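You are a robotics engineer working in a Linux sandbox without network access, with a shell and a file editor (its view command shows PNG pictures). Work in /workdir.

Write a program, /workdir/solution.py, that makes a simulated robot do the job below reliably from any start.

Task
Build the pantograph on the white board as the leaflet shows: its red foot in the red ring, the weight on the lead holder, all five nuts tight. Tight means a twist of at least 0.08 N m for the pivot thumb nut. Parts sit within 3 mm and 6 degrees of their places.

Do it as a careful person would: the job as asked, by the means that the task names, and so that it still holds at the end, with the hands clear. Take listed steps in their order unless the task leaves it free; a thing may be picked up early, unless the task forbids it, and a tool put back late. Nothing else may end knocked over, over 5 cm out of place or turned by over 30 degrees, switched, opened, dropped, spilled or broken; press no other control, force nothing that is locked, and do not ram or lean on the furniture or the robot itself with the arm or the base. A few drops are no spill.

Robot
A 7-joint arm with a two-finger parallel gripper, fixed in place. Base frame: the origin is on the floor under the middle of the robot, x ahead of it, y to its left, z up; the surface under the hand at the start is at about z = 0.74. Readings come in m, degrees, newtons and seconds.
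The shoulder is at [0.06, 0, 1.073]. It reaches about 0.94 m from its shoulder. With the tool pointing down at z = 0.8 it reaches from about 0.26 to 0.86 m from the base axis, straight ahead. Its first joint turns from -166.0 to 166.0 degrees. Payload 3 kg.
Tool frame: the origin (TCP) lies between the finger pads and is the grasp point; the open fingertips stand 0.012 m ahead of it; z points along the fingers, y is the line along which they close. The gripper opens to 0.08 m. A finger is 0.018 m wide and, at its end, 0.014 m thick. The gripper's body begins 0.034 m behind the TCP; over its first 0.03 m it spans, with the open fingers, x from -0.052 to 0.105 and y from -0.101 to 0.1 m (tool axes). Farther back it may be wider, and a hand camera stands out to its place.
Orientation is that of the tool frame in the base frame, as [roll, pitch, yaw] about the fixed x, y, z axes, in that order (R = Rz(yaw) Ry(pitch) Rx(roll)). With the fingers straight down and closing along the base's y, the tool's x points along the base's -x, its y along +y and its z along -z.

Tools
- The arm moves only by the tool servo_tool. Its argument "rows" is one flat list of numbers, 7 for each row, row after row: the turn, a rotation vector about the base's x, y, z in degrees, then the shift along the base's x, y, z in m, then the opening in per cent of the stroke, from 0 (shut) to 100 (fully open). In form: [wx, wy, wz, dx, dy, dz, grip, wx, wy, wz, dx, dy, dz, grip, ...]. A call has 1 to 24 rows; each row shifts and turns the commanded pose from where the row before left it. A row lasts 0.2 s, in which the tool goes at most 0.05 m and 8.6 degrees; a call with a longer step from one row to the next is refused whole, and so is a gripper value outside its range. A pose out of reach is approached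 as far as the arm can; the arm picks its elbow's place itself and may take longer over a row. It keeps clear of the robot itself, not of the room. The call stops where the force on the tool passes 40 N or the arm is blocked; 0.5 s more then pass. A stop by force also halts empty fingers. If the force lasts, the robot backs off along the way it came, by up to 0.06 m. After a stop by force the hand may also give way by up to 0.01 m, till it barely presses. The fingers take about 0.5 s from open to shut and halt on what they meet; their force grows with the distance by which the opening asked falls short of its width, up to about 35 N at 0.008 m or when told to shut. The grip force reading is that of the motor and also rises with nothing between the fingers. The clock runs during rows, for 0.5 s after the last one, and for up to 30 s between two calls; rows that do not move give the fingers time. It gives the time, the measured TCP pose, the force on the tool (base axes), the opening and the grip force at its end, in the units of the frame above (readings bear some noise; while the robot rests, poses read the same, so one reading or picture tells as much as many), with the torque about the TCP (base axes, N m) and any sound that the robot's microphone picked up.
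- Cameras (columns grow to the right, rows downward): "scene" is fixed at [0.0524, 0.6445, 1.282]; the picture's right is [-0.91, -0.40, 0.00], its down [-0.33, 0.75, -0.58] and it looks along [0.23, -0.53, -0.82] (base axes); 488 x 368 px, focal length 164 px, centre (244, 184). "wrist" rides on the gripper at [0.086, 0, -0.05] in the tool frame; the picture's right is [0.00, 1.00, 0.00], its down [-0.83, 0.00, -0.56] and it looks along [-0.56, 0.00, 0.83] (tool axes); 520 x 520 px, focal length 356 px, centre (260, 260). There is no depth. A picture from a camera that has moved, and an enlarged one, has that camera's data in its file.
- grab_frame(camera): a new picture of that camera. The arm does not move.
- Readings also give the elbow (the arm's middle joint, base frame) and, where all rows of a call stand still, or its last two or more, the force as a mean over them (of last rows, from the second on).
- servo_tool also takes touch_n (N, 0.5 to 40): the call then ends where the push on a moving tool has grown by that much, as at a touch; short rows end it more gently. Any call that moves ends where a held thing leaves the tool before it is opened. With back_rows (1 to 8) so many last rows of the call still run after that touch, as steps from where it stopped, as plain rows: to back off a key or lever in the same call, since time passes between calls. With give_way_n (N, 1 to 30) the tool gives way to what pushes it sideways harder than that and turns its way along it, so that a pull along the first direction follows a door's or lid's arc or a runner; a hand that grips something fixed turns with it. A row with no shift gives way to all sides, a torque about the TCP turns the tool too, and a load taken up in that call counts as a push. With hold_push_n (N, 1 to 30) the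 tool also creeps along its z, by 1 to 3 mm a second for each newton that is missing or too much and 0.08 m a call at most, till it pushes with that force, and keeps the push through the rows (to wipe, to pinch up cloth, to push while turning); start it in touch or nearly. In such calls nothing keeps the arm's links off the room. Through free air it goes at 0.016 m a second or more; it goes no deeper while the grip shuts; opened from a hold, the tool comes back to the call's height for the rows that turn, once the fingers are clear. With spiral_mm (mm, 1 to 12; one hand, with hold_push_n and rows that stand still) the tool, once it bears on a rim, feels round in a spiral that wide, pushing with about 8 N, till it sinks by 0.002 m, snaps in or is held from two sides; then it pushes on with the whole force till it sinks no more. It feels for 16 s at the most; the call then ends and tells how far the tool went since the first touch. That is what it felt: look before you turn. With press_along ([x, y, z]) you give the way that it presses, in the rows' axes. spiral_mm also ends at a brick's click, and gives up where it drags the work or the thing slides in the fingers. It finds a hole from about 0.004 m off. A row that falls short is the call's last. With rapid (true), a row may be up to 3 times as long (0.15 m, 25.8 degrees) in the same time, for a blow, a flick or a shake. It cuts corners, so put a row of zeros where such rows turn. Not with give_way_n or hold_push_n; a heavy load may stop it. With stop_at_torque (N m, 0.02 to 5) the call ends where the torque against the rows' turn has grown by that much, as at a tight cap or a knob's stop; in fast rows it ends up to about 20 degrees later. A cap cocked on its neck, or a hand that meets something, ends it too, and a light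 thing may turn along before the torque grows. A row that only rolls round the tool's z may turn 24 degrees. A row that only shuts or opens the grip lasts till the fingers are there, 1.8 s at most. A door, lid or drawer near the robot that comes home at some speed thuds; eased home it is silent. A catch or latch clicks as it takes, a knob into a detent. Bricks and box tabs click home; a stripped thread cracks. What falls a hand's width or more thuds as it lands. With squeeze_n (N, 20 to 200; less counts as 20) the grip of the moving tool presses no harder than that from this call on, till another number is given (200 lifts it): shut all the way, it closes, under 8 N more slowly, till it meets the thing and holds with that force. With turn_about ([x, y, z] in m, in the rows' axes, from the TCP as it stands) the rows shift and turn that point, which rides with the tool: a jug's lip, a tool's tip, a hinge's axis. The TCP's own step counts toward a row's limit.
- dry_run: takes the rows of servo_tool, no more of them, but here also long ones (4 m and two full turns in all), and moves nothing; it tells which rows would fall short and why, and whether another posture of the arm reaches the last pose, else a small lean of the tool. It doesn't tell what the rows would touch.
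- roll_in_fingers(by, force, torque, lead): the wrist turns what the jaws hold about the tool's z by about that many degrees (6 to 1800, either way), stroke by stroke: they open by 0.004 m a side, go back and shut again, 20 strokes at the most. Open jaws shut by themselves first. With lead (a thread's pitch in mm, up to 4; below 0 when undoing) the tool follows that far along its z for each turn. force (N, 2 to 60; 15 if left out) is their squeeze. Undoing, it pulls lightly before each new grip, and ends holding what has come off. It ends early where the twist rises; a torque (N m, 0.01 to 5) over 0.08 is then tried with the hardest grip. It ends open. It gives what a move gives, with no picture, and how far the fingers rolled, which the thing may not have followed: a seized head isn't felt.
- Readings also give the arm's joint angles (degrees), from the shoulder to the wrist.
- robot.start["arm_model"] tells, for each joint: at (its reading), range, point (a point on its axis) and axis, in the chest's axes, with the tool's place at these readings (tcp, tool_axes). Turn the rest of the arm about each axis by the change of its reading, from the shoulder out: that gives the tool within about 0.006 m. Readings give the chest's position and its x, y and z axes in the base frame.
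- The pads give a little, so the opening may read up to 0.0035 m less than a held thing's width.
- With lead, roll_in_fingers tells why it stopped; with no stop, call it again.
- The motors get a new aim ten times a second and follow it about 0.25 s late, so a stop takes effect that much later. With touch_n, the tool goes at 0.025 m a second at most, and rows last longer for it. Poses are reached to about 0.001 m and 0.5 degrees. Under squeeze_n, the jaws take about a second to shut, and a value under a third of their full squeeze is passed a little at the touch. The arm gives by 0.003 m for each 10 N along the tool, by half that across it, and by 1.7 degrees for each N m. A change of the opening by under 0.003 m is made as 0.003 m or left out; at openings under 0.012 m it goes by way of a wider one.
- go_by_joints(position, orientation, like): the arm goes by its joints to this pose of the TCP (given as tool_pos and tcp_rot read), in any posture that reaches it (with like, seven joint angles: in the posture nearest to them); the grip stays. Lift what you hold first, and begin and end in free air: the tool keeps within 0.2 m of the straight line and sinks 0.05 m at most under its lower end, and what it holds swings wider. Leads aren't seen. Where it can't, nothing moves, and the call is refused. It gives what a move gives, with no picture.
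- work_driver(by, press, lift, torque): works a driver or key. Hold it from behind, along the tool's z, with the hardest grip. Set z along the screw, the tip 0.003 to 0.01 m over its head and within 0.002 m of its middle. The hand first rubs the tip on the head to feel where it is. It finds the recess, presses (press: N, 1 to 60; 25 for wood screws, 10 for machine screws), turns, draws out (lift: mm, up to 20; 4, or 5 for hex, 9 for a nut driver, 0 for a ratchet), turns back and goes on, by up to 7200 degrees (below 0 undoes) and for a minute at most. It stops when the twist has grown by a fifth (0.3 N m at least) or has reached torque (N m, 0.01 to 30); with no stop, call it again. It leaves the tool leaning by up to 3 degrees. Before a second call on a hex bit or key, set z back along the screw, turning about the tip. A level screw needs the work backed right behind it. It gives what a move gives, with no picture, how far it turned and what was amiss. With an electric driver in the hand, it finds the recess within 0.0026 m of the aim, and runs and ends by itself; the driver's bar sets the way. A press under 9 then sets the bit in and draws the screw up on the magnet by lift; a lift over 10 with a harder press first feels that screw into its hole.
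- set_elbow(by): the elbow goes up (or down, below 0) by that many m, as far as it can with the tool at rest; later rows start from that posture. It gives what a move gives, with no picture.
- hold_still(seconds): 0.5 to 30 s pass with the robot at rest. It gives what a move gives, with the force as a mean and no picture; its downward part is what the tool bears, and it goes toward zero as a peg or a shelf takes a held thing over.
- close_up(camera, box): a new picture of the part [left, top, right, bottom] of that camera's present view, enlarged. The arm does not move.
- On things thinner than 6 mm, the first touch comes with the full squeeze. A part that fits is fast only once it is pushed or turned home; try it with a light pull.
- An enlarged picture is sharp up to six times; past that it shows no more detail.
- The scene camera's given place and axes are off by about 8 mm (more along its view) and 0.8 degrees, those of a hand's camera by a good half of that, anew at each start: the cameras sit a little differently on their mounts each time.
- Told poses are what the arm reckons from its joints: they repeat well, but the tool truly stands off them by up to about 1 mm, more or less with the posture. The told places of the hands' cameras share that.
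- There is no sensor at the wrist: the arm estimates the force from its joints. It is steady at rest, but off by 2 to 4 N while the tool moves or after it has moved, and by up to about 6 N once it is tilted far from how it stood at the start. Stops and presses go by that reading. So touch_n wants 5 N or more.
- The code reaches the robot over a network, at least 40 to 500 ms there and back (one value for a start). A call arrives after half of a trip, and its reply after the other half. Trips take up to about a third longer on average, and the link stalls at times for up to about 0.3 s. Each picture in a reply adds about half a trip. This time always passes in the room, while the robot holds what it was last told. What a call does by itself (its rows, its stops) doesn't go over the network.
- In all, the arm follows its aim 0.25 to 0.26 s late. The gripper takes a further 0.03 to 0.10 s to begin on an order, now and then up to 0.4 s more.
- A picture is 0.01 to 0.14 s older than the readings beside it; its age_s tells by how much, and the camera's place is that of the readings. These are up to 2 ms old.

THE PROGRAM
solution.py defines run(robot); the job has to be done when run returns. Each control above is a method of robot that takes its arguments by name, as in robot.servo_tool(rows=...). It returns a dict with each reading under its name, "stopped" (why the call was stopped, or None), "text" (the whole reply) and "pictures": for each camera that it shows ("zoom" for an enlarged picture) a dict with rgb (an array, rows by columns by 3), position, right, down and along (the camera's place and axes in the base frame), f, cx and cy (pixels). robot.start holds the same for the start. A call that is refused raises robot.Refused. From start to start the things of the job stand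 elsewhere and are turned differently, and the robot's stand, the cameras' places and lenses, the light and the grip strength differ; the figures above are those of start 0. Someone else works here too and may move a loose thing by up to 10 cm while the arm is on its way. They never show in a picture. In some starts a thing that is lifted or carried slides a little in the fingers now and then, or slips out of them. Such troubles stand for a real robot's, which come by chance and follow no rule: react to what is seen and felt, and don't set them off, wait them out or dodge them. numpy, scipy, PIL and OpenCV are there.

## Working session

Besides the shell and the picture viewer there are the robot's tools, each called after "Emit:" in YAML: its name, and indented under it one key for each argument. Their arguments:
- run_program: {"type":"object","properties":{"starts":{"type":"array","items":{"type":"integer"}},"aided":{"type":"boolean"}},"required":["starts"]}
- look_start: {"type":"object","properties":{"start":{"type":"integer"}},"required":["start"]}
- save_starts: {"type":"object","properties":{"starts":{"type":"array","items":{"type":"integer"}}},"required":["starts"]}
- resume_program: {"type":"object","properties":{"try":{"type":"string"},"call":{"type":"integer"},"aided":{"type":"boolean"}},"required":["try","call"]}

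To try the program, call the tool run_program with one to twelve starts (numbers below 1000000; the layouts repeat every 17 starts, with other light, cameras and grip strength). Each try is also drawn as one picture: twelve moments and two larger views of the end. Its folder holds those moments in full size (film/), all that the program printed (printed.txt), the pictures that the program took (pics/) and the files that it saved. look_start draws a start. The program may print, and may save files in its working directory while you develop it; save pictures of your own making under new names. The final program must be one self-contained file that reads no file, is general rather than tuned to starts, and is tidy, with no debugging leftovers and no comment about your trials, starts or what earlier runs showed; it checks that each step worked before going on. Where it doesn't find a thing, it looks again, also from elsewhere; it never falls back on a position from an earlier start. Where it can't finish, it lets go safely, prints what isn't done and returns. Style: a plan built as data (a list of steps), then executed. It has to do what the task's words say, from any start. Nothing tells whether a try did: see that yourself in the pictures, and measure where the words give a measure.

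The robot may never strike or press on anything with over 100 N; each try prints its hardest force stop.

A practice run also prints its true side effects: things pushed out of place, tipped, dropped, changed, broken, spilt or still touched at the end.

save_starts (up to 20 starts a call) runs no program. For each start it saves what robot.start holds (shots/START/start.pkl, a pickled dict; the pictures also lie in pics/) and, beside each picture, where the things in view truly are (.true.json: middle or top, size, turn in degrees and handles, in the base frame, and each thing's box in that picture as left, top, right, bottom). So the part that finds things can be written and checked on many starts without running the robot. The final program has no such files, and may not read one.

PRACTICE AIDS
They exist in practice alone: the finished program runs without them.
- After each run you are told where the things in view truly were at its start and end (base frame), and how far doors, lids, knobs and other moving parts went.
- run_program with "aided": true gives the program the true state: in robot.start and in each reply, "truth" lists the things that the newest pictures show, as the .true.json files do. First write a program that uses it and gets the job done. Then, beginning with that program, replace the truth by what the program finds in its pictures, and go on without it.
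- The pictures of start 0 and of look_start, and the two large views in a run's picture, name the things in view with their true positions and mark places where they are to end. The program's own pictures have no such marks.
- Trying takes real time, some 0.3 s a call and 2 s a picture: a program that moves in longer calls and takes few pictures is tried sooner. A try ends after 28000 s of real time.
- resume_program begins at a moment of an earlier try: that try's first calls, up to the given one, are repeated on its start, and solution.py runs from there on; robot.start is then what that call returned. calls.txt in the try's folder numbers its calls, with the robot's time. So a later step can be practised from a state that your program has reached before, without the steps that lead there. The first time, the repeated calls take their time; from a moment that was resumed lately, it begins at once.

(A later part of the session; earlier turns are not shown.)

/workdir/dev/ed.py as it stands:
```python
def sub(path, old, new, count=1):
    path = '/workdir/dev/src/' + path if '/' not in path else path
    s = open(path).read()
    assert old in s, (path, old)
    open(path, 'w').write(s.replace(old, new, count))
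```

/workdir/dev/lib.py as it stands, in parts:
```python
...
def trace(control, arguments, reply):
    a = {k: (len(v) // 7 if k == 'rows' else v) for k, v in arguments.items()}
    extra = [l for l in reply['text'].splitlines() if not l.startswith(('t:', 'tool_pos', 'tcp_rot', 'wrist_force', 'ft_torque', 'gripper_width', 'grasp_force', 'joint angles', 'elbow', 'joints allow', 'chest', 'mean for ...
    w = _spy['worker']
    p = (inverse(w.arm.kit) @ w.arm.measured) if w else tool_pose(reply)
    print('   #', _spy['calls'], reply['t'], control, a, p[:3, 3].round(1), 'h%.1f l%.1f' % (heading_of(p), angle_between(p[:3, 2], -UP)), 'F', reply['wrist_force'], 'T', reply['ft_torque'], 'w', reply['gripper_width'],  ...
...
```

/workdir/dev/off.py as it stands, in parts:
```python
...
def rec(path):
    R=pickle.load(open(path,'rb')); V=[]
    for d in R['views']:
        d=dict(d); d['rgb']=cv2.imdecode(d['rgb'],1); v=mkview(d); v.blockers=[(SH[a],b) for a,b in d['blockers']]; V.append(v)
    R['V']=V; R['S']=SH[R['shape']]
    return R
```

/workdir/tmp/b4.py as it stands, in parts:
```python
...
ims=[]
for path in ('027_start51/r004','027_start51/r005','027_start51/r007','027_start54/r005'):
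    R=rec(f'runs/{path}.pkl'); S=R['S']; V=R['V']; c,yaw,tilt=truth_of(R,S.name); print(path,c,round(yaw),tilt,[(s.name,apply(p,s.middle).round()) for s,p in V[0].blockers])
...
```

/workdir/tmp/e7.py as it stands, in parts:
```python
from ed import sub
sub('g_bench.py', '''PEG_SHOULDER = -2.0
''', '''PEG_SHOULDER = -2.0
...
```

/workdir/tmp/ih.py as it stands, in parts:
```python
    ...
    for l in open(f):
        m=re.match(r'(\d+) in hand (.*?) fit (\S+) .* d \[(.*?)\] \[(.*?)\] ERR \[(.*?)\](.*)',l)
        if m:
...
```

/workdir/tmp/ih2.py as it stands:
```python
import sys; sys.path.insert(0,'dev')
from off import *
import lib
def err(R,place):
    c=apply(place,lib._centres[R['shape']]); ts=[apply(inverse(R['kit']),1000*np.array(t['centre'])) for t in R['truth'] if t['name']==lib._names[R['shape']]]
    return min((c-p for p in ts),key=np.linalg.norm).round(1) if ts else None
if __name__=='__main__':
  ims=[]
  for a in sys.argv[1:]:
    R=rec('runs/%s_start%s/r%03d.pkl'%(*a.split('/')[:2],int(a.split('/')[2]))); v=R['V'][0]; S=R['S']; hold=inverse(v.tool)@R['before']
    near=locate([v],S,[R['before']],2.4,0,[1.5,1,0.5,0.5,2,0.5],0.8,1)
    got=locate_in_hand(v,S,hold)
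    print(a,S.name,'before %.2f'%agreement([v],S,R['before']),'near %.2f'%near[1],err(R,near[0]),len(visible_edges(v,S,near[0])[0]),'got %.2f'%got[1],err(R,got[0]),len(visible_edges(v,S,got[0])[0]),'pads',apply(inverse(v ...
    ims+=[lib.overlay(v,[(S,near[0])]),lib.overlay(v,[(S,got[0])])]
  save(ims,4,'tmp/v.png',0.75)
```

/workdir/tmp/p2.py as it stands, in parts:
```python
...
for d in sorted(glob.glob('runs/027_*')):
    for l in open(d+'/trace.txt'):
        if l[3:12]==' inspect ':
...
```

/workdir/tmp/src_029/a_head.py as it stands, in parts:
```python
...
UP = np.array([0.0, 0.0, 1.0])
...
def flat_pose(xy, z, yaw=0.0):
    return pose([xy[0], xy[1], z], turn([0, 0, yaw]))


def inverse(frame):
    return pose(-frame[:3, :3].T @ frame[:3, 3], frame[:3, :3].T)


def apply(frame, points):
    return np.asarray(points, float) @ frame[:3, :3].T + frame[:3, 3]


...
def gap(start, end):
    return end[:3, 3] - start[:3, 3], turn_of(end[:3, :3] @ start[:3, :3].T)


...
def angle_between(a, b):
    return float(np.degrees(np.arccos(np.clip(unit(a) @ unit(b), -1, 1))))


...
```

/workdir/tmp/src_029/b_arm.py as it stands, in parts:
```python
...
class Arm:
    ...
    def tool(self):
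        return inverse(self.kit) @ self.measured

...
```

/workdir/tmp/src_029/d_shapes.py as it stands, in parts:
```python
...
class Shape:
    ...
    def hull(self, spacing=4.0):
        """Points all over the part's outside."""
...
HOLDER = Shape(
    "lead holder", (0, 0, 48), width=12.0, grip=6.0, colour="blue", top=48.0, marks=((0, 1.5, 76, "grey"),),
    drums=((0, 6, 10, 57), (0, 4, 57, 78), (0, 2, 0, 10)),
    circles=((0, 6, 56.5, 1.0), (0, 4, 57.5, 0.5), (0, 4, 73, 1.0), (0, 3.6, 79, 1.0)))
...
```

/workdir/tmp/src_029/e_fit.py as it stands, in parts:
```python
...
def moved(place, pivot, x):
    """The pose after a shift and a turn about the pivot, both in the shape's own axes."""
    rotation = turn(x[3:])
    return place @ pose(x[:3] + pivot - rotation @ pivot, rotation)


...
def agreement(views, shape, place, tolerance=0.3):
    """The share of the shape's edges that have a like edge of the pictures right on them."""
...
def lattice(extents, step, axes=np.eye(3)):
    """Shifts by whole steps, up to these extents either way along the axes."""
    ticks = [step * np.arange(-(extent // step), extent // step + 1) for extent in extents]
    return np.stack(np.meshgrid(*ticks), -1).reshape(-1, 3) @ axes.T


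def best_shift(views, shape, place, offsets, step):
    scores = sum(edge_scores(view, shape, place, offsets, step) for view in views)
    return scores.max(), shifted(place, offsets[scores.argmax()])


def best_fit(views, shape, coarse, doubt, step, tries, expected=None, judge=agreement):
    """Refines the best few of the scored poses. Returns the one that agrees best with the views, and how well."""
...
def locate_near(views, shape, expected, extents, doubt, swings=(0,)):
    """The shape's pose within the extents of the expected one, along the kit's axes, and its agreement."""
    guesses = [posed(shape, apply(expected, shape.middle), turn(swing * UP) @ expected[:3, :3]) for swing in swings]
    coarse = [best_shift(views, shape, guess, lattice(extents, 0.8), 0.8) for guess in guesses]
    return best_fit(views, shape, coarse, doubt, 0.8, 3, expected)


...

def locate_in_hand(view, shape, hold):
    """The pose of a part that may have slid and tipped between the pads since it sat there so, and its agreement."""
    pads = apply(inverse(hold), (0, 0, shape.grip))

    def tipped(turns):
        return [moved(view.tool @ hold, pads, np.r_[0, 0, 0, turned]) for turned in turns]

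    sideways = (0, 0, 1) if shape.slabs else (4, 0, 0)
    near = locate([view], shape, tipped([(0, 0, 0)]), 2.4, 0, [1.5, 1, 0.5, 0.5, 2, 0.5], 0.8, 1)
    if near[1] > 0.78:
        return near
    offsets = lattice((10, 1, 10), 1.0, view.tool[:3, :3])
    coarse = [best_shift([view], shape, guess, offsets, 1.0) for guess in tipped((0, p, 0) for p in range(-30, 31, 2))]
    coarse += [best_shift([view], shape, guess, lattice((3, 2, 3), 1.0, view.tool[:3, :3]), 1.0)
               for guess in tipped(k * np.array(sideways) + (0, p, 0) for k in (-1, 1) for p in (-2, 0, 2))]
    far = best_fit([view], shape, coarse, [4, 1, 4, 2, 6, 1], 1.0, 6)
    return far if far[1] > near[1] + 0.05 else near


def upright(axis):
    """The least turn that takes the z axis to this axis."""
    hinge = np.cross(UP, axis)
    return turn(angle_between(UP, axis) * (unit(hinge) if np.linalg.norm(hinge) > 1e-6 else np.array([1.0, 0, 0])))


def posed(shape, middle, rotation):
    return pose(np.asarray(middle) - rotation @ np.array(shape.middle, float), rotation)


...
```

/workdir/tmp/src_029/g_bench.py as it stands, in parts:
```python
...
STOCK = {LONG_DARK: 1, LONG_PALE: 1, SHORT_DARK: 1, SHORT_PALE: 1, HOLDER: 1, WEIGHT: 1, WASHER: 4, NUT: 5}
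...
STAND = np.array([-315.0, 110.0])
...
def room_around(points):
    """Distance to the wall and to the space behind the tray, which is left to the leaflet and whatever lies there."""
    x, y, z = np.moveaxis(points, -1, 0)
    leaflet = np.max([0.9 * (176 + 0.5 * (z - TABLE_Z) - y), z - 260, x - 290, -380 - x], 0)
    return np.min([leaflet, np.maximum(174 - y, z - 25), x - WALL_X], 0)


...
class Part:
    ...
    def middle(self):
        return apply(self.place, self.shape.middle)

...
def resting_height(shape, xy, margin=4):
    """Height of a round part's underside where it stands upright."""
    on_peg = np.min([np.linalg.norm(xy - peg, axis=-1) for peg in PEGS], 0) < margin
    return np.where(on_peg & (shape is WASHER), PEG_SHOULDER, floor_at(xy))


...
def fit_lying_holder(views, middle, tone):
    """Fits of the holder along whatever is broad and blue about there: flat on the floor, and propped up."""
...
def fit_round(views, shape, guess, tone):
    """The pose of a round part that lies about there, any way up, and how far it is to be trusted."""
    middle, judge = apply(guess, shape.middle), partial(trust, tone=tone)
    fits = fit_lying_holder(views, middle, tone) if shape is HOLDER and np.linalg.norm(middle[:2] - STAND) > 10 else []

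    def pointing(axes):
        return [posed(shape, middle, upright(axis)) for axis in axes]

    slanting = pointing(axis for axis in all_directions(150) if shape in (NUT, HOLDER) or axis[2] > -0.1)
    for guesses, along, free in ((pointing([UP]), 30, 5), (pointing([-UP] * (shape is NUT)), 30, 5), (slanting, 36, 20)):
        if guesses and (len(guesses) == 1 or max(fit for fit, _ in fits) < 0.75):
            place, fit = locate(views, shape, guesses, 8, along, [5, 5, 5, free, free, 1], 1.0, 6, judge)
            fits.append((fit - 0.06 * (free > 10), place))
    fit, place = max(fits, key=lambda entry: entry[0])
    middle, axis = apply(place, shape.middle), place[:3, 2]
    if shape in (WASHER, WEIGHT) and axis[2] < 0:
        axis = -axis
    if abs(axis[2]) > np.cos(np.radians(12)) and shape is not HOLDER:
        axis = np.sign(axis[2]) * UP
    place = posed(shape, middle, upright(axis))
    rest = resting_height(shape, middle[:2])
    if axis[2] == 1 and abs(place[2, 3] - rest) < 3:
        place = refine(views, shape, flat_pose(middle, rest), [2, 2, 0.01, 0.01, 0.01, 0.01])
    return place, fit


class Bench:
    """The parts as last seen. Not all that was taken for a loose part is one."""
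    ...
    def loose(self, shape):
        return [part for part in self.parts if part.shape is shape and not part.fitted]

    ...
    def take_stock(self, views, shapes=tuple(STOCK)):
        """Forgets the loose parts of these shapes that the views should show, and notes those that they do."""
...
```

View /workdir/tmp/v.png

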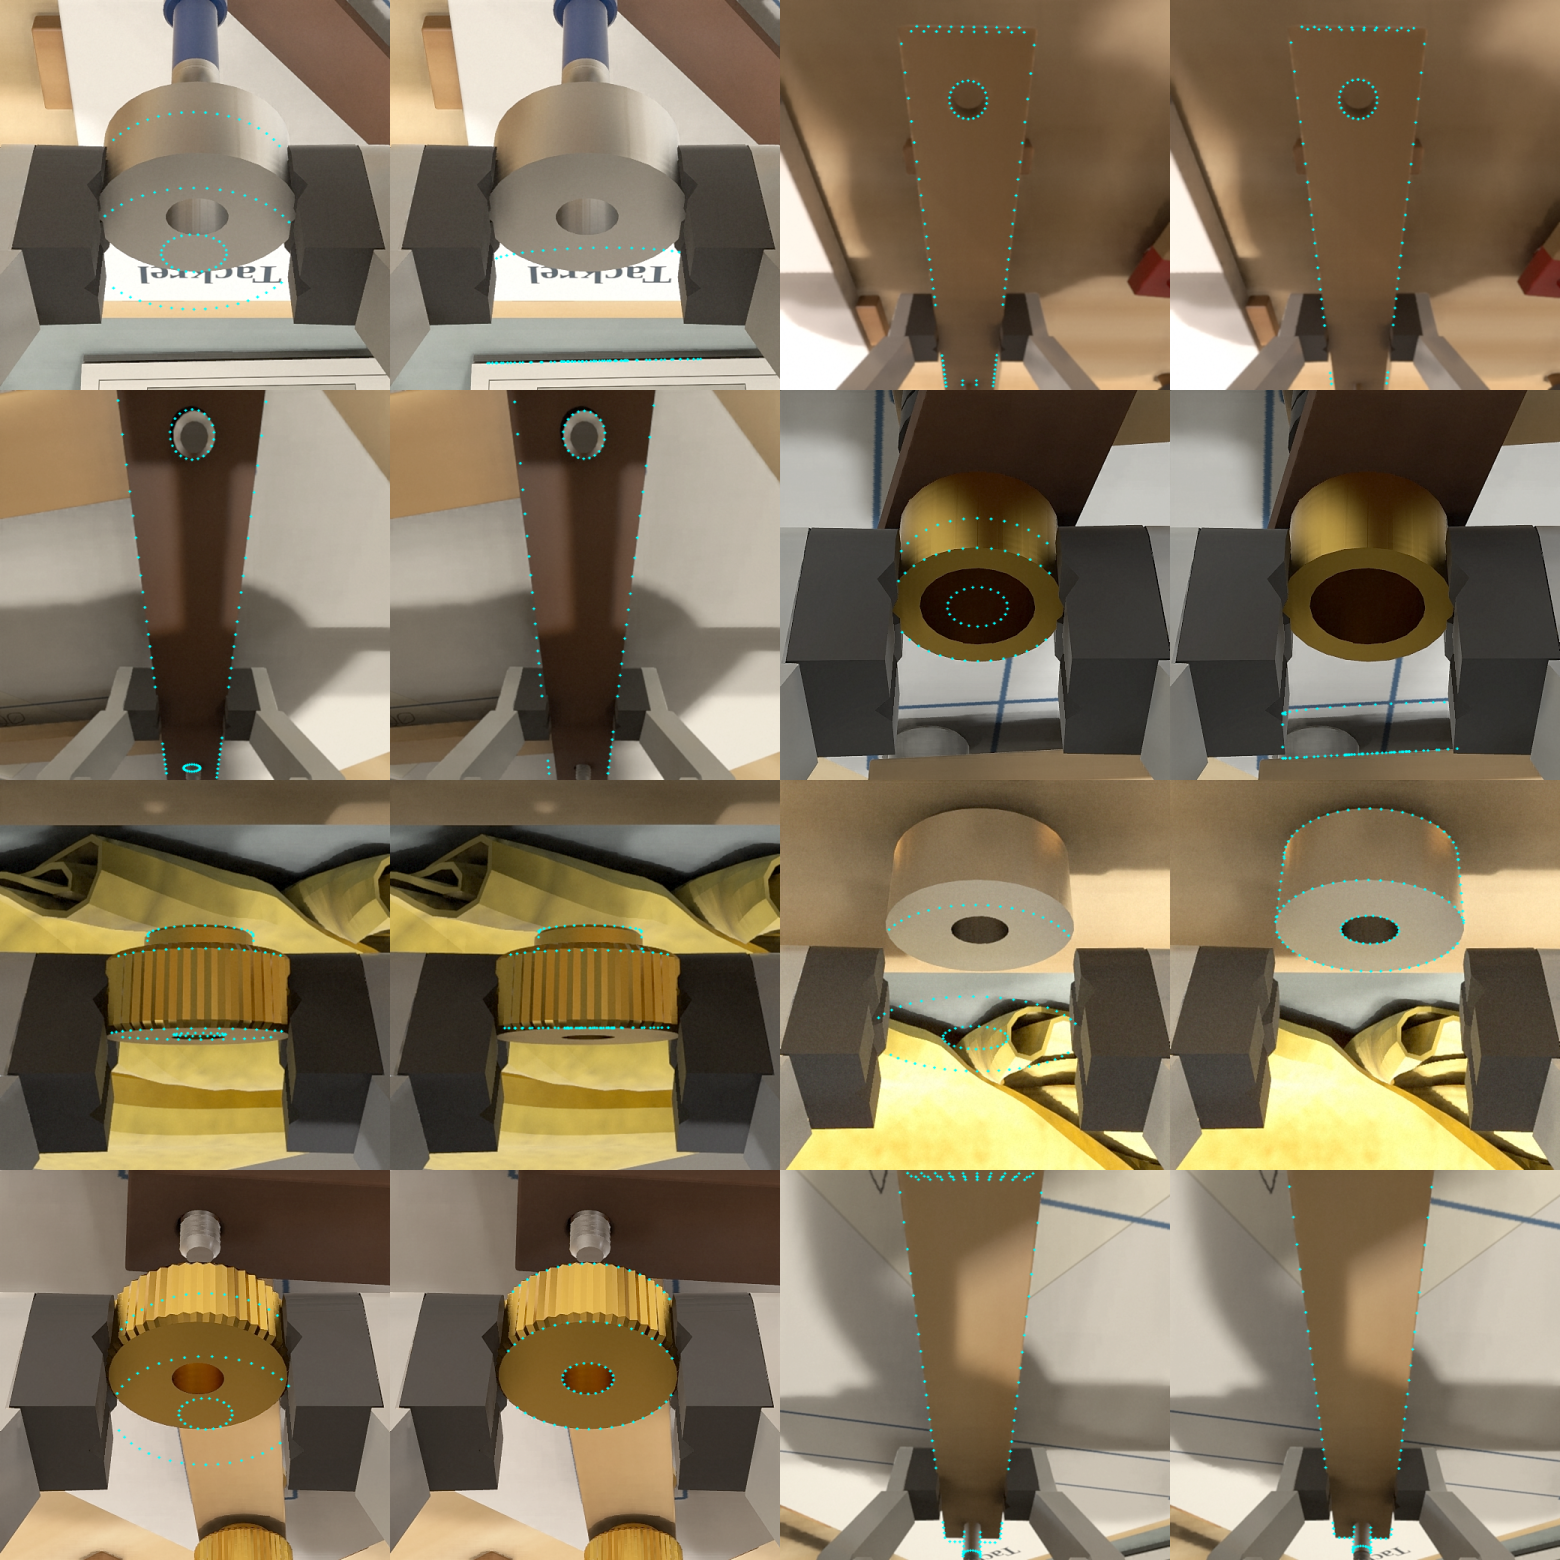

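```bash
cd /workdir && PYTHONPATH=dev python3 - <<'E'
from ed import sub
s=open('dev/src/e_fit.py').read()
a=s.index('def locate_in_hand'); b=s.index('def upright')
s=s[:a]+'''def locate_in_hand(view, shape, hold):
    """The pose of a part that may have slid and tipped between the pads since it sat there so, and its agreement."""
    before, pads = view.tool @ hold, apply(inverse(hold), (0, 0, shape.grip))

    def unlikely(place):
        slide, twist = apply(place, pads) - apply(before, pads), gap(before, place)[1]
        return np.linalg.norm(slide) / 100 + np.linalg.norm(twist) / 160

    def judge(views, shape, place):
        return agreement(views, shape, place) - unlikely(place)

    def search(turns, extents, step):
        offsets = lattice(extents, step, view.tool[:3, :3])
        found = [best_shift([view], shape, moved(before, pads, np.r_[0, 0, 0, turned]), offsets, step) for turned in turns]
        return [(score - unlikely(place), place) for score, place in found]

    near = best_fit([view], shape, [(1.0, before)] + search([(0, 0, 0)], (2.4, 1.6, 0.8), 0.8),
                    [1.5, 1, 0.5, 0.5, 2, 0.5], 0.8, 2, judge=judge)
    if near[1] > 0.78:
        return near
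    sideways = np.array((0, 0, 1) if shape.slabs else (4, 0, 0))
    coarse = (search([(0, pitch, 0) for pitch in range(-30, 31, 2)], (10, 1, 10), 1.0)
              + search([side * sideways + (0, pitch, 0) for side in (-1, 1) for pitch in (-2, 0, 2)], (3, 2, 3), 1.0))
    far = best_fit([view], shape, coarse, [4, 1, 4, 2, 6, 1], 1.0, 6, judge=judge)
    return far if far[1] > near[1] + 0.03 else near


'''+s[b:]
open('dev/src/e_fit.py','w').write(s)
sub('g_bench.py','np.maximum(174 - y, z - 25)','np.maximum(186 - y, z - 25)')
E
python3 dev/build.py --lib; cat > tmp/ih3.py <<'E'
import sys,glob,re; sys.path.insert(0,'tmp')
from ih2 import *
k=int(sys.argv[1]); rows=[]
for f in sorted(glob.glob('runs/02[79]_start*/trace.txt'))[k::2]:
    for l in open(f):
        m=re.match(r'(\d+) in hand',l)
        if m and not ('027_start54' in f or '027_start66' in f):
            R=rec(f.replace('trace.txt','r%s.pkl'%m.group(1))); v=R['V'][0]; S=R['S']
            got=locate_in_hand(v,S,inverse(v.tool)@R['before']); e0,e1=err(R,R['place']),err(R,got[0])
            if e0 is None: continue
            d=np.abs(apply(got[0],S.hull(20.))-apply(R['place'],S.hull(20.))).max()
            rows.append((np.linalg.norm(e0),np.linalg.norm(e1)))
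            if d>1.2 or got[1]<0.6: print(f.split('/')[1],m.group(1),S.name,'%.2f %.2f'%(R['fit'],got[1]),e0,e1,'d%.1f'%d,flush=True)
rows=np.array(rows); print(len(rows),np.median(rows,0),rows.clip(0,5).mean(0))
E
(python3 tmp/ih3.py 0 > tmp/o0.txt & python3 tmp/ih3.py 1 > tmp/o1.txt; wait); cat tmp/o0.txt tmp/o1.txt; cat tmp/p2.py
```

```text
027_start51 003 long pale bar 0.79 0.73 [-1.5 -1.2  3.9] [-0.6 -0.9 -0.4] d8.6
027_start55 162 lead holder 0.75 0.74 [-0.5 -0.6  2.1] [-1.3  0.6  2.5] d1.8
027_start57 003 long pale bar 0.80 0.92 [-0.4 -0.5 -0.4] [-0.3 -0.5  1. ] d3.3
027_start57 006 long pale bar 0.87 0.84 [-0.6  0.1  1.1] [-0.3  0.  -0.5] d3.8
027_start57 082 nut 0.81 0.73 [-0.6  4.4 -0.9] [ 0.9  4.5 -0.9] d1.7
027_start59 119 long pale bar 0.41 0.36 [2.5 1.1 1.6] [3.3 1.3 0.3] d7.3
027_start59 122 long pale bar 0.53 0.41 [ 1.6  0.5 -0.2] [-3.6 -1.5  1.1] d12.7
027_start61 006 long pale bar 0.85 0.84 [-0.1  0.2  0.5] [-0.1  0.2 -0.1] d1.3
027_start61 106 nut 0.76 0.75 [ 0.2 -0.9 -1.2] [ 0.  -0.3  1.9] d3.6
029_start51 003 long pale bar 0.76 0.73 [-0.5 -1.   4.2] [-0.6 -0.7 -1.1] d10.5
029_start51 016 short pale bar 0.76 0.75 [-1.4 -1.9 -0.8] [-1.4 -1.8 -0.1] d1.2
029_start51 061 short dark bar 0.90 0.91 [-0.4 -0.9  1.1] [-0.3 -1.1  0.7] d1.9
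029_start58 003 long pale bar 0.80 0.88 [ 0.2 -1.3  2.5] [ 0.2 -1.3  1.1] d3.2
029_start58 005 long pale bar 0.82 0.83 [ 0.1 -1.1  1.6] [ 0.  -1.1  0.8] d1.9
029_start58 006 long pale bar 0.86 0.87 [ 0.1 -0.8  0.7] [ 0.1 -0.7  1.3] d1.6
029_start58 080 short dark bar 0.80 0.89 [ 1.2 -0.   1.7] [ 1.1 -0.1 -0.1] d3.9
029_start58 081 short dark bar 0.85 0.88 [ 1.  -1.5  2.2] [ 1.  -1.5  1.5] d1.6
029_start58 082 short dark bar 0.91 0.92 [ 0.5 -0.5  1.5] [ 0.6 -0.4  0.7] d1.6
029_start58 297 lead holder 0.77 0.79 [ 0.2 -1.3 -0.5] [-0.2 -1.7  0.5] d3.3
029_start58 323 lead holder 0.82 0.82 [ 0.7 -0.8  1.4] [ 0.6 -0.8  2.8] d1.4
029_start63 003 long pale bar 0.88 0.90 [ 0.8 -1.1  0.8] [ 0.9 -1.   1.6] d1.9
029_start63 005 long pale bar 0.88 0.88 [ 0.3 -1.1  0.3] [ 0.3 -1.1  1.2] d1.8
029_start63 173 nut 0.87 0.83 [ 0.3 -1.2 -1. ] [ 0.3 -3.5  0.5] d4.7
029_start63 226 lead holder 0.84 0.79 [ 0.7 -0.7  0.3] [0.  0.5 0.5] d2.8
029_start67 003 long pale bar 0.95 0.85 [ 1.2 -1.   0.2] [ 1.2 -1.  -0.8] d2.2
029_start67 006 long pale bar 0.84 0.90 [-0.3 -0.8 -0.4] [-0.1 -0.5  0.2] d1.2
029_start67 191 lead holder 0.81 0.84 [0.7 0.8 0.8] [ 1.3 -0.2  0.6] d2.3
029_start67 199 weight 0.89 0.84 [ 0.3  7.9 13.9] [ 1.1 -1.1 -0.2] d20.2
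029_start67 200 weight 0.58 0.52 [-0.8  4.7 17. ] [-0.8  4.7 17. ] d0.0
029_start67 201 weight 0.79 0.63 [-2.2 11.1 18.8] [-2.5 12.3 17.7] d2.7
029_start67 203 weight 0.48 0.33 [0.5 7.9 0.8] [ 4.5 22.9 15.9] d17.3
383 [1.16619038 1.14891253] [1.28260951 1.2575107 ]
027_start56 003 long pale bar 0.85 0.87 [0.6 0.4 2.3] [0.6 0.4 1.7] d1.4
027_start56 019 short pale bar 0.80 0.81 [-2.4 -3.   1.7] [0.3 0.1 1.3] d3.4
027_start56 020 short pale bar 0.81 0.80 [-1.8 -2.4  1.6] [-0.6 -0.9  1.3] d1.5
027_start56 060 long dark bar 0.82 0.78 [-0.7 -1.4  8. ] [-0.1 -0.3  0.6] d18.7
027_start58 012 short pale bar 0.85 0.87 [ 0.4 -0.6  0.6] [ 0.3 -0.7 -0.1] d1.2
027_start60 010 short pale bar 0.73 0.73 [-0.1 -0.4  0.6] [-0.  -0.4 -0.5] d1.8
027_start63 003 long pale bar 0.90 0.83 [-0.7  0.2  1.1] [-0.7  0.2  0.1] d2.4
027_start67 003 long pale bar 0.88 0.88 [ 0.4 -0.8  1.3] [ 0.5 -0.8  0.8] d1.3
029_start61 196 lead holder 0.84 0.78 [-0.5  2.  -0.2] [-0.2  0.9  0.1] d1.9
029_start66 003 long pale bar 0.87 0.90 [-0.9 -0.   0.3] [-0.9 -0.1  1.4] d2.4
029_start66 010 long pale bar 0.89 0.89 [-1.6 -0.2  1.7] [-1.6 -0.1  1.1] d1.3
029_start68 003 long pale bar 0.82 0.84 [ 0.3 -0.9  1.4] [ 0.3 -0.9  0.7] d1.5
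029_start68 005 long pale bar 0.93 0.88 [-0.5 -0.5  0.6] [-0.5 -0.5  1.3] d1.6
029_start68 182 lead holder 0.81 0.81 [0.3 0.1 1.3] [-0.7  1.8  1.6] d3.9
380 [1.06301458 1.03681926] [1.12707287 1.09869718]
import sys,glob,time; sys.path.insert(0,'dev')
from off import *
import lib
np.set_printoptions(suppress=True, precision=1, linewidth=200)
# refit the inspect records of parts that had been dropped or were phantoms
part=int(sys.argv[1]); k=0
for d in sorted(glob.glob('runs/027_*')):
    for l in open(d+'/trace.txt'):
        if l[3:12]==' inspect ':
            R=rec(f'{d}/r{l[:3]}.pkl'); S=R['S']; V=R['V']
            err=np.linalg.norm([float(x) for x in l.split('ERR [')[1].split(']')[0].split()]) if 'ERR' in l else 999
            if (len(sys.argv)>2 and S.name!=sys.argv[2]) or S.slabs or (err<3 and R['fit']>0.78 and angle_between(R['place'][:3,2],UP)<1 and int(l[:3])%7): continue
            k+=1
            if k%2!=part: continue
            p,f=fit_round(V,S,R['place'],R['tone'])
            c=apply(p,lib._centres[S.name]); ts=[(np.linalg.norm(apply(inverse(R['kit']),1000*np.array(t['centre']))-c),t.get('tilt')) for t in R['truth'] if t['name']==lib._names[S.name]]
            e,tt=min(ts,default=(999,None),key=lambda x:x[0])
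            print(d[-2:],l[:3],S.name.replace(' ','_'),'old %.2f %d'%(R['fit'],err),'new %.2f %.1f'%(f,e),'tilt %d'%angle_between(p[:3,2],UP),tt,c.round(),flush=True)
```

```bash
cd /workdir && cat dev/src/f_spot.py; cat > tmp/p3.py <<'E'
import sys,glob,time; sys.path.insert(0,'tmp')
from ih2 import *
np.set_printoptions(suppress=True, precision=1, linewidth=200)
for a in sys.argv[1:]:
    R=rec('runs/%s_start%s/r%03d.pkl'%(*a.split('/')[:2],int(a.split('/')[2]))); V=R['V']; S=R['S']
    b=Bench(); b.tone=R['tone']; bl=V[0].blockers; V[0].blockers=[]; b.take_stock([V[0]],[s for s in STOCK if not s.slabs]); V[0].blockers=bl
    for p in b.loose(S):
        if np.linalg.norm((p.middle-apply(R['place'],S.middle))[:2])<40:
            pl,f=fit_round(V,S,p.place,R['tone']); print(a,'spot',p.middle,round(p.score,2),err(R,p.place),'->',err(R,pl),round(f,2),'tilt',round(angle_between(pl[:3,2],UP)))
E
python3 tmp/p3.py 029/63/230 029/63/238 029/63/243 029/63/265 029/51/191 029/51/192 029/51/198 029/60/189
```

```text
# ---------------------------------------------------------------------------------------------
# Spotting parts in wide views
# ---------------------------------------------------------------------------------------------

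SEARCH_LOW, SEARCH_HIGH = np.array([-540.0, -215.0]), np.array([540.0, 230.0])

# Log red over green, green over blue and green, against those of the tray, and their spreads.
COLOURS = {
    "pale": ((0.04, 0.04, -0.1), (0.08, 0.10, 0.7)),
    "dark": ((0.14, -0.06, -0.7), (0.06, 0.08, 0.45)),
    "brass": ((0.08, 0.65, -0.3), (0.15, 0.24, 0.9)),
    "grey": ((-0.11, -0.20, -0.4), (0.055, 0.08, 0.6)),
    "black": ((-0.14, -0.27, -1.4), (0.08, 0.10, 0.4)),
    "blue": ((-0.38, -0.78, -0.9), (0.22, 0.2, 0.7)),
    "red": ((0.8, -0.3, -0.9), (0.3, 0.25, 0.9)),
}


def tones(log):
    return np.stack([log[..., 0] - log[..., 1], log[..., 1] - log[..., 2], log[..., 1]], -1)


def tray_tone(views):
    """The colour of the bare tray, which all other colours are judged against."""
    points = np.concatenate([plane_grid((x, 0), (105, 160), TRAY_Z, 5).reshape(-1, 3) for x in (-320, 320)])
    seen = np.concatenate([tones(sample(v.log, v.project(points)[None])[0])[v.sees(points)] for v in views])
    return np.array([np.median(seen[:, 0]), np.median(seen[:, 1]), np.percentile(seen[:, 2], 70)])


def likeness(log, colour, tone):
    middle, spread = COLOURS[colour]
    return np.exp(-0.5 * (((tones(log) - tone - middle) / spread) ** 2).sum(-1)).astype(np.float32)


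def colour_at(views, points, colour, tone):
    """How like the colour these points are, in the view where they are most like it."""
    values = [likeness(sample(v.log, v.project(points)[None])[0], colour, tone)[v.sees(points) & ~v.behind_blockers(points)]
              for v in views]
    return max([float(v.mean()) for v in values if len(v) >= 3], default=0.0)


def overhead(views, shape, tone, step):
    """The views redrawn from above at the height of the shape's top: grid, likeness of colour and edge field."""
    z = TRAY_Z + shape.top
    coarse = plane_grid((SEARCH_LOW + SEARCH_HIGH) / 2, (SEARCH_HIGH - SEARCH_LOW) / 2, z, 10.0).reshape(-1, 3)
    covered = coarse[np.any([view.inside(view.project(coarse)) for view in views], 0)]
    low, high = covered[:, :2].min(0), covered[:, :2].max(0)
    grid = plane_grid((low + high) / 2, (high - low) / 2 + 10, z, step)
    if shape in DISCS:
        grid[..., 2] = resting_height(shape, grid[..., :2], 25) + shape.hull()[:, 2].max()
    layers, total = 0.0, 1e-6
    for view in views:
        log = sample(view.log, view.project(grid))
        shown = cv2.erode(view.sees(grid).astype(np.float32), np.ones((5, 5), np.uint8))
        weight = (shown * unit(view.eye - grid)[..., 2] ** 8)[..., None].astype(np.float32)
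        layers = layers + weight * np.dstack([likeness(log, shape.colour, tone), edge_field(colour_boost(log), 1.0)])
        total = total + weight
    layers = layers / total
    return grid, layers[..., 0].copy(), layers[..., 1:].copy()


def peaks(score, least, apart, most=12):
    score, found = score.copy(), []
    while len(found) < most and score.max() > least:
        row, column = np.unravel_index(score.argmax(), score.shape)
        found.append((float(score[row, column]), row, column))
        cv2.circle(score, (int(column), int(row)), int(apart), -1.0, -1)
    return found


def spot_round(views, shape, tone):
    """Scores and middles of what looks like this round part, by its colour and its rim."""
    grid, like, field = overhead(views, shape, tone, 1.0)
    radius = shape.width / 2
    x, y = np.meshgrid(*[np.arange(-24.0, 25.0)] * 2)
    distance = np.hypot(x, y) + 1e-6

    def mean_over(image, mask, weights=1.0):
        kernel = (mask * weights / mask.sum()).astype(np.float32)
        return cv2.filter2D(image, -1, kernel, borderType=cv2.BORDER_CONSTANT)

    score = (mean_over(like, (distance < radius - 1) & (distance > 0.4 * radius))
             - mean_over(like, (distance > radius + 5) & (distance < radius + 9)))
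    if shape is not HOLDER:
        wanted = doubled(np.dstack([x, y]) / distance[..., None])
        score += sum(mean_over(field[..., k], np.abs(distance - radius) < 0.8, wanted[..., k]) for k in (0, 1))
    return [(value, grid[row, column], 0.0) for value, row, column in peaks(score, 0.3, 1.5 * radius + 4)]


def on_kerb(middle, yaw):
    """Whether a strip that lies so would be a margin of the tray or an edge of the board."""
    x, y = np.abs(middle[:2])
    if abs(wrap(2 * yaw)) < 24:
        return y > BOARD_HALF[1] - 9
    return abs(wrap(2 * yaw)) > 156 and (abs(x - BOARD_HALF[0]) < 10 or x > TRAY_HALF[0] - 10)


def spot_bar(views, shape, tone, step=1.5):
    """Scores, middles and bearings of what looks like this bar, flat or on edge, by its four edges and its colour."""
    grid, like, field = overhead(views, shape, tone, step)
    length = (shape.slabs[-1][1] - shape.slabs[0][0]) / step
    rows, columns = like.shape
    size = int(np.hypot(rows, columns))
    best, yaws = np.zeros(like.shape, np.float32), np.zeros(like.shape)
    for yaw in np.arange(0, 180, 180 / length * 1.5):
        warp = cv2.getRotationMatrix2D((columns / 2, rows / 2), yaw, 1.0)
        warp[:, 2] += ((size - columns) / 2, (size - rows) / 2)
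        across = cv2.warpAffine(field @ doubled(towards(yaw)).astype(np.float32), warp, (size, size))
        along = cv2.blur(-across, (int(length), 1))
        colour = cv2.blur(cv2.warpAffine(like, warp, (size, size)), (int(length), 1))
        score = 0.0
        for width, weight in ((shape.width, 1.0), (15.0, 0.85), (9.0, 0.85)):
            half = width / 2 / step
            sides = [np.roll(along, round(k * half), 0) for k in (-1, 1)]
            ends = sum(np.roll(cv2.blur(across, (3, int(2 * half))), round(k * length / 2), 1) for k in (-1, 1))
            inner = np.minimum(2 * cv2.blur(colour, (1, int(1.5 * half))), 1)
            score = np.maximum(score, weight * inner * (0.4 * sum(sides) + 0.5 * np.minimum(*sides) + 0.3 * ends))
        score = cv2.warpAffine(score, warp, (columns, rows), flags=cv2.WARP_INVERSE_MAP | cv2.INTER_LINEAR)
        yaws[score > best] = yaw
        best = np.maximum(best, score)
    spots = [(value, grid[row, column], yaws[row, column]) for value, row, column in peaks(best, 0.35, 20, 16)]
    return sorted(((value * (0.65 if on_kerb(middle, yaw) else 1), middle, yaw) for value, middle, yaw in spots),
                  key=lambda spot: -spot[0])


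029/63/230 spot [326. 163.  -4.] 1.12 [-0.7 -0.8 -0.5] -> [ 1.   0.1 -0.5] 0.44 tilt 0
029/63/238 spot [326. 164.  -4.] 1.1 [-0.7  0.2 -0.5] -> [-0.4 -0.4 -0.5] 0.9 tilt 0
029/63/243 spot [325. 164.  -4.] 0.97 [-1.7  0.2 -0.5] -> [-0.1 -0.3 -0.5] 0.65 tilt 0
029/63/265 spot [326. 163.  -4.] 1.1 [-0.4  0.1 -0.5] -> [ 0.  -0.7 -0.5] 0.66 tilt 0
029/51/191 spot [-315.  110.   38.] 0.3 [ 0.2 -0.5 -0.5] -> [ 1.5 -3.9 -2.4] 0.45 tilt 8
029/51/192 spot [-315.  110.   38.] 0.3 [ 0.2 -0.5 -0.5] -> [-0.5 -0.7  0. ] 0.66 tilt 1
029/51/198 spot [335.  75.  -4.] 0.98 [-1.   0.4 -0.5] -> [-1.3  0.3 -0.5] 0.61 tilt 0
029/60/189 spot [-315.  110.   38.] 0.3 [0.7 0.6 0.7] -> [ 0.5 -0.5 -0.2] 0.63 tilt 1
```

```bash
cd /workdir && PYTHONPATH=dev python3 - <<'E'
from ed import sub
sub('g_bench.py','''    fits = fit_lying_holder(views, middle, tone) if shape is HOLDER and np.linalg.norm(middle[:2] - STAND) > 10 else []
''','''    resting = locate_near(views, shape, flat_pose(middle, resting_height(shape, middle[:2])), (4, 4, 1), [2, 2, 2, 1, 1, 1])[0]
    fits = [(judge(views, shape, resting), resting)]
    if shape is HOLDER and np.linalg.norm(middle[:2] - STAND) > 10:
        fits = fit_lying_holder(views, middle, tone)
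''')
E
python3 dev/build.py --lib; python3 tmp/p3.py 029/63/230 029/63/238 029/63/243 029/63/265 029/51/191 029/51/192 029/51/198 029/60/189;  grep -h 'inspect' runs/029_start*/trace.txt | awk '{for(i=1;i<=NF;i++) if($i=="fit") f=$(i+1); print}' | grep -E 'ERR \[ ?-?[0-3]\.[0-9 ] +-?[0-3]\.' | sed -E 's/^[0-9]+ inspect (.*) fit ([0-9.]+).*/\1:\2/' | sort | awk -F: '{a[$1]=a[$1]" "$2} END{for(k in a) print k, substr(a[k],1,80)}'
```

```text
029/63/230 spot [326. 163.  -4.] 1.12 [-0.7 -0.8 -0.5] -> [ 1.   0.1 -0.5] 0.63 tilt 0
029/63/238 spot [326. 164.  -4.] 1.1 [-0.7  0.2 -0.5] -> [-0.4 -0.4 -0.5] 0.9 tilt 0
029/63/243 spot [325. 164.  -4.] 0.97 [-1.7  0.2 -0.5] -> [-0.1 -0.3 -0.5] 0.65 tilt 0
029/63/265 spot [326. 163.  -4.] 1.1 [-0.4  0.1 -0.5] -> [ 0.  -0.7 -0.5] 0.66 tilt 0
029/51/191 spot [-315.  110.   38.] 0.3 [ 0.2 -0.5 -0.5] -> [-0.5  0.2 -2.1] 0.64 tilt 0
029/51/192 spot [-315.  110.   38.] 0.3 [ 0.2 -0.5 -0.5] -> [-0.5 -0.7  0. ] 0.66 tilt 1
029/51/198 spot [335.  75.  -4.] 0.98 [-1.   0.4 -0.5] -> [-1.3  0.3 -0.5] 0.61 tilt 0
029/60/189 spot [-315.  110.   38.] 0.3 [0.7 0.6 0.7] -> [ 0.5 -0.5 -0.2] 0.63 tilt 1
short dark bar  0.67 0.73 0.82 0.82 0.82 0.83 0.85 0.85 0.87 0.89 0.89 0.90 0.91
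lead holder  0.45 0.52 0.52 0.54 0.55 0.56 0.56 0.57 0.63 0.63 0.66 0.68 0.72 0.75 0.76 0.76
weight  0.44 0.61 0.65 0.66 0.71 0.75 0.83 0.84 0.84 0.87 0.89 0.89 0.90 0.90 0.92 0.97
washer  0.66 0.66 0.68 0.76 0.77 0.77 0.79 0.79 0.80 0.81 0.81 0.84 0.84 0.85 0.86 0.87
nut  0.40 0.65 0.66 0.66 0.69 0.70 0.74 0.75 0.75 0.77 0.77 0.77 0.78 0.78 0.78 0.79
short pale bar  0.61 0.61 0.63 0.63 0.65 0.68 0.69 0.69 0.71 0.73 0.74 0.76 0.76
long dark bar  0.70 0.75 0.77 0.77 0.77 0.79 0.80 0.82 0.85 0.85 0.85 0.85 0.87 0.87 0.87 0.88
long pale bar  0.62 0.69 0.70 0.71 0.74 0.75 0.76 0.76 0.76 0.80 0.81 0.84 0.84 0.88
```

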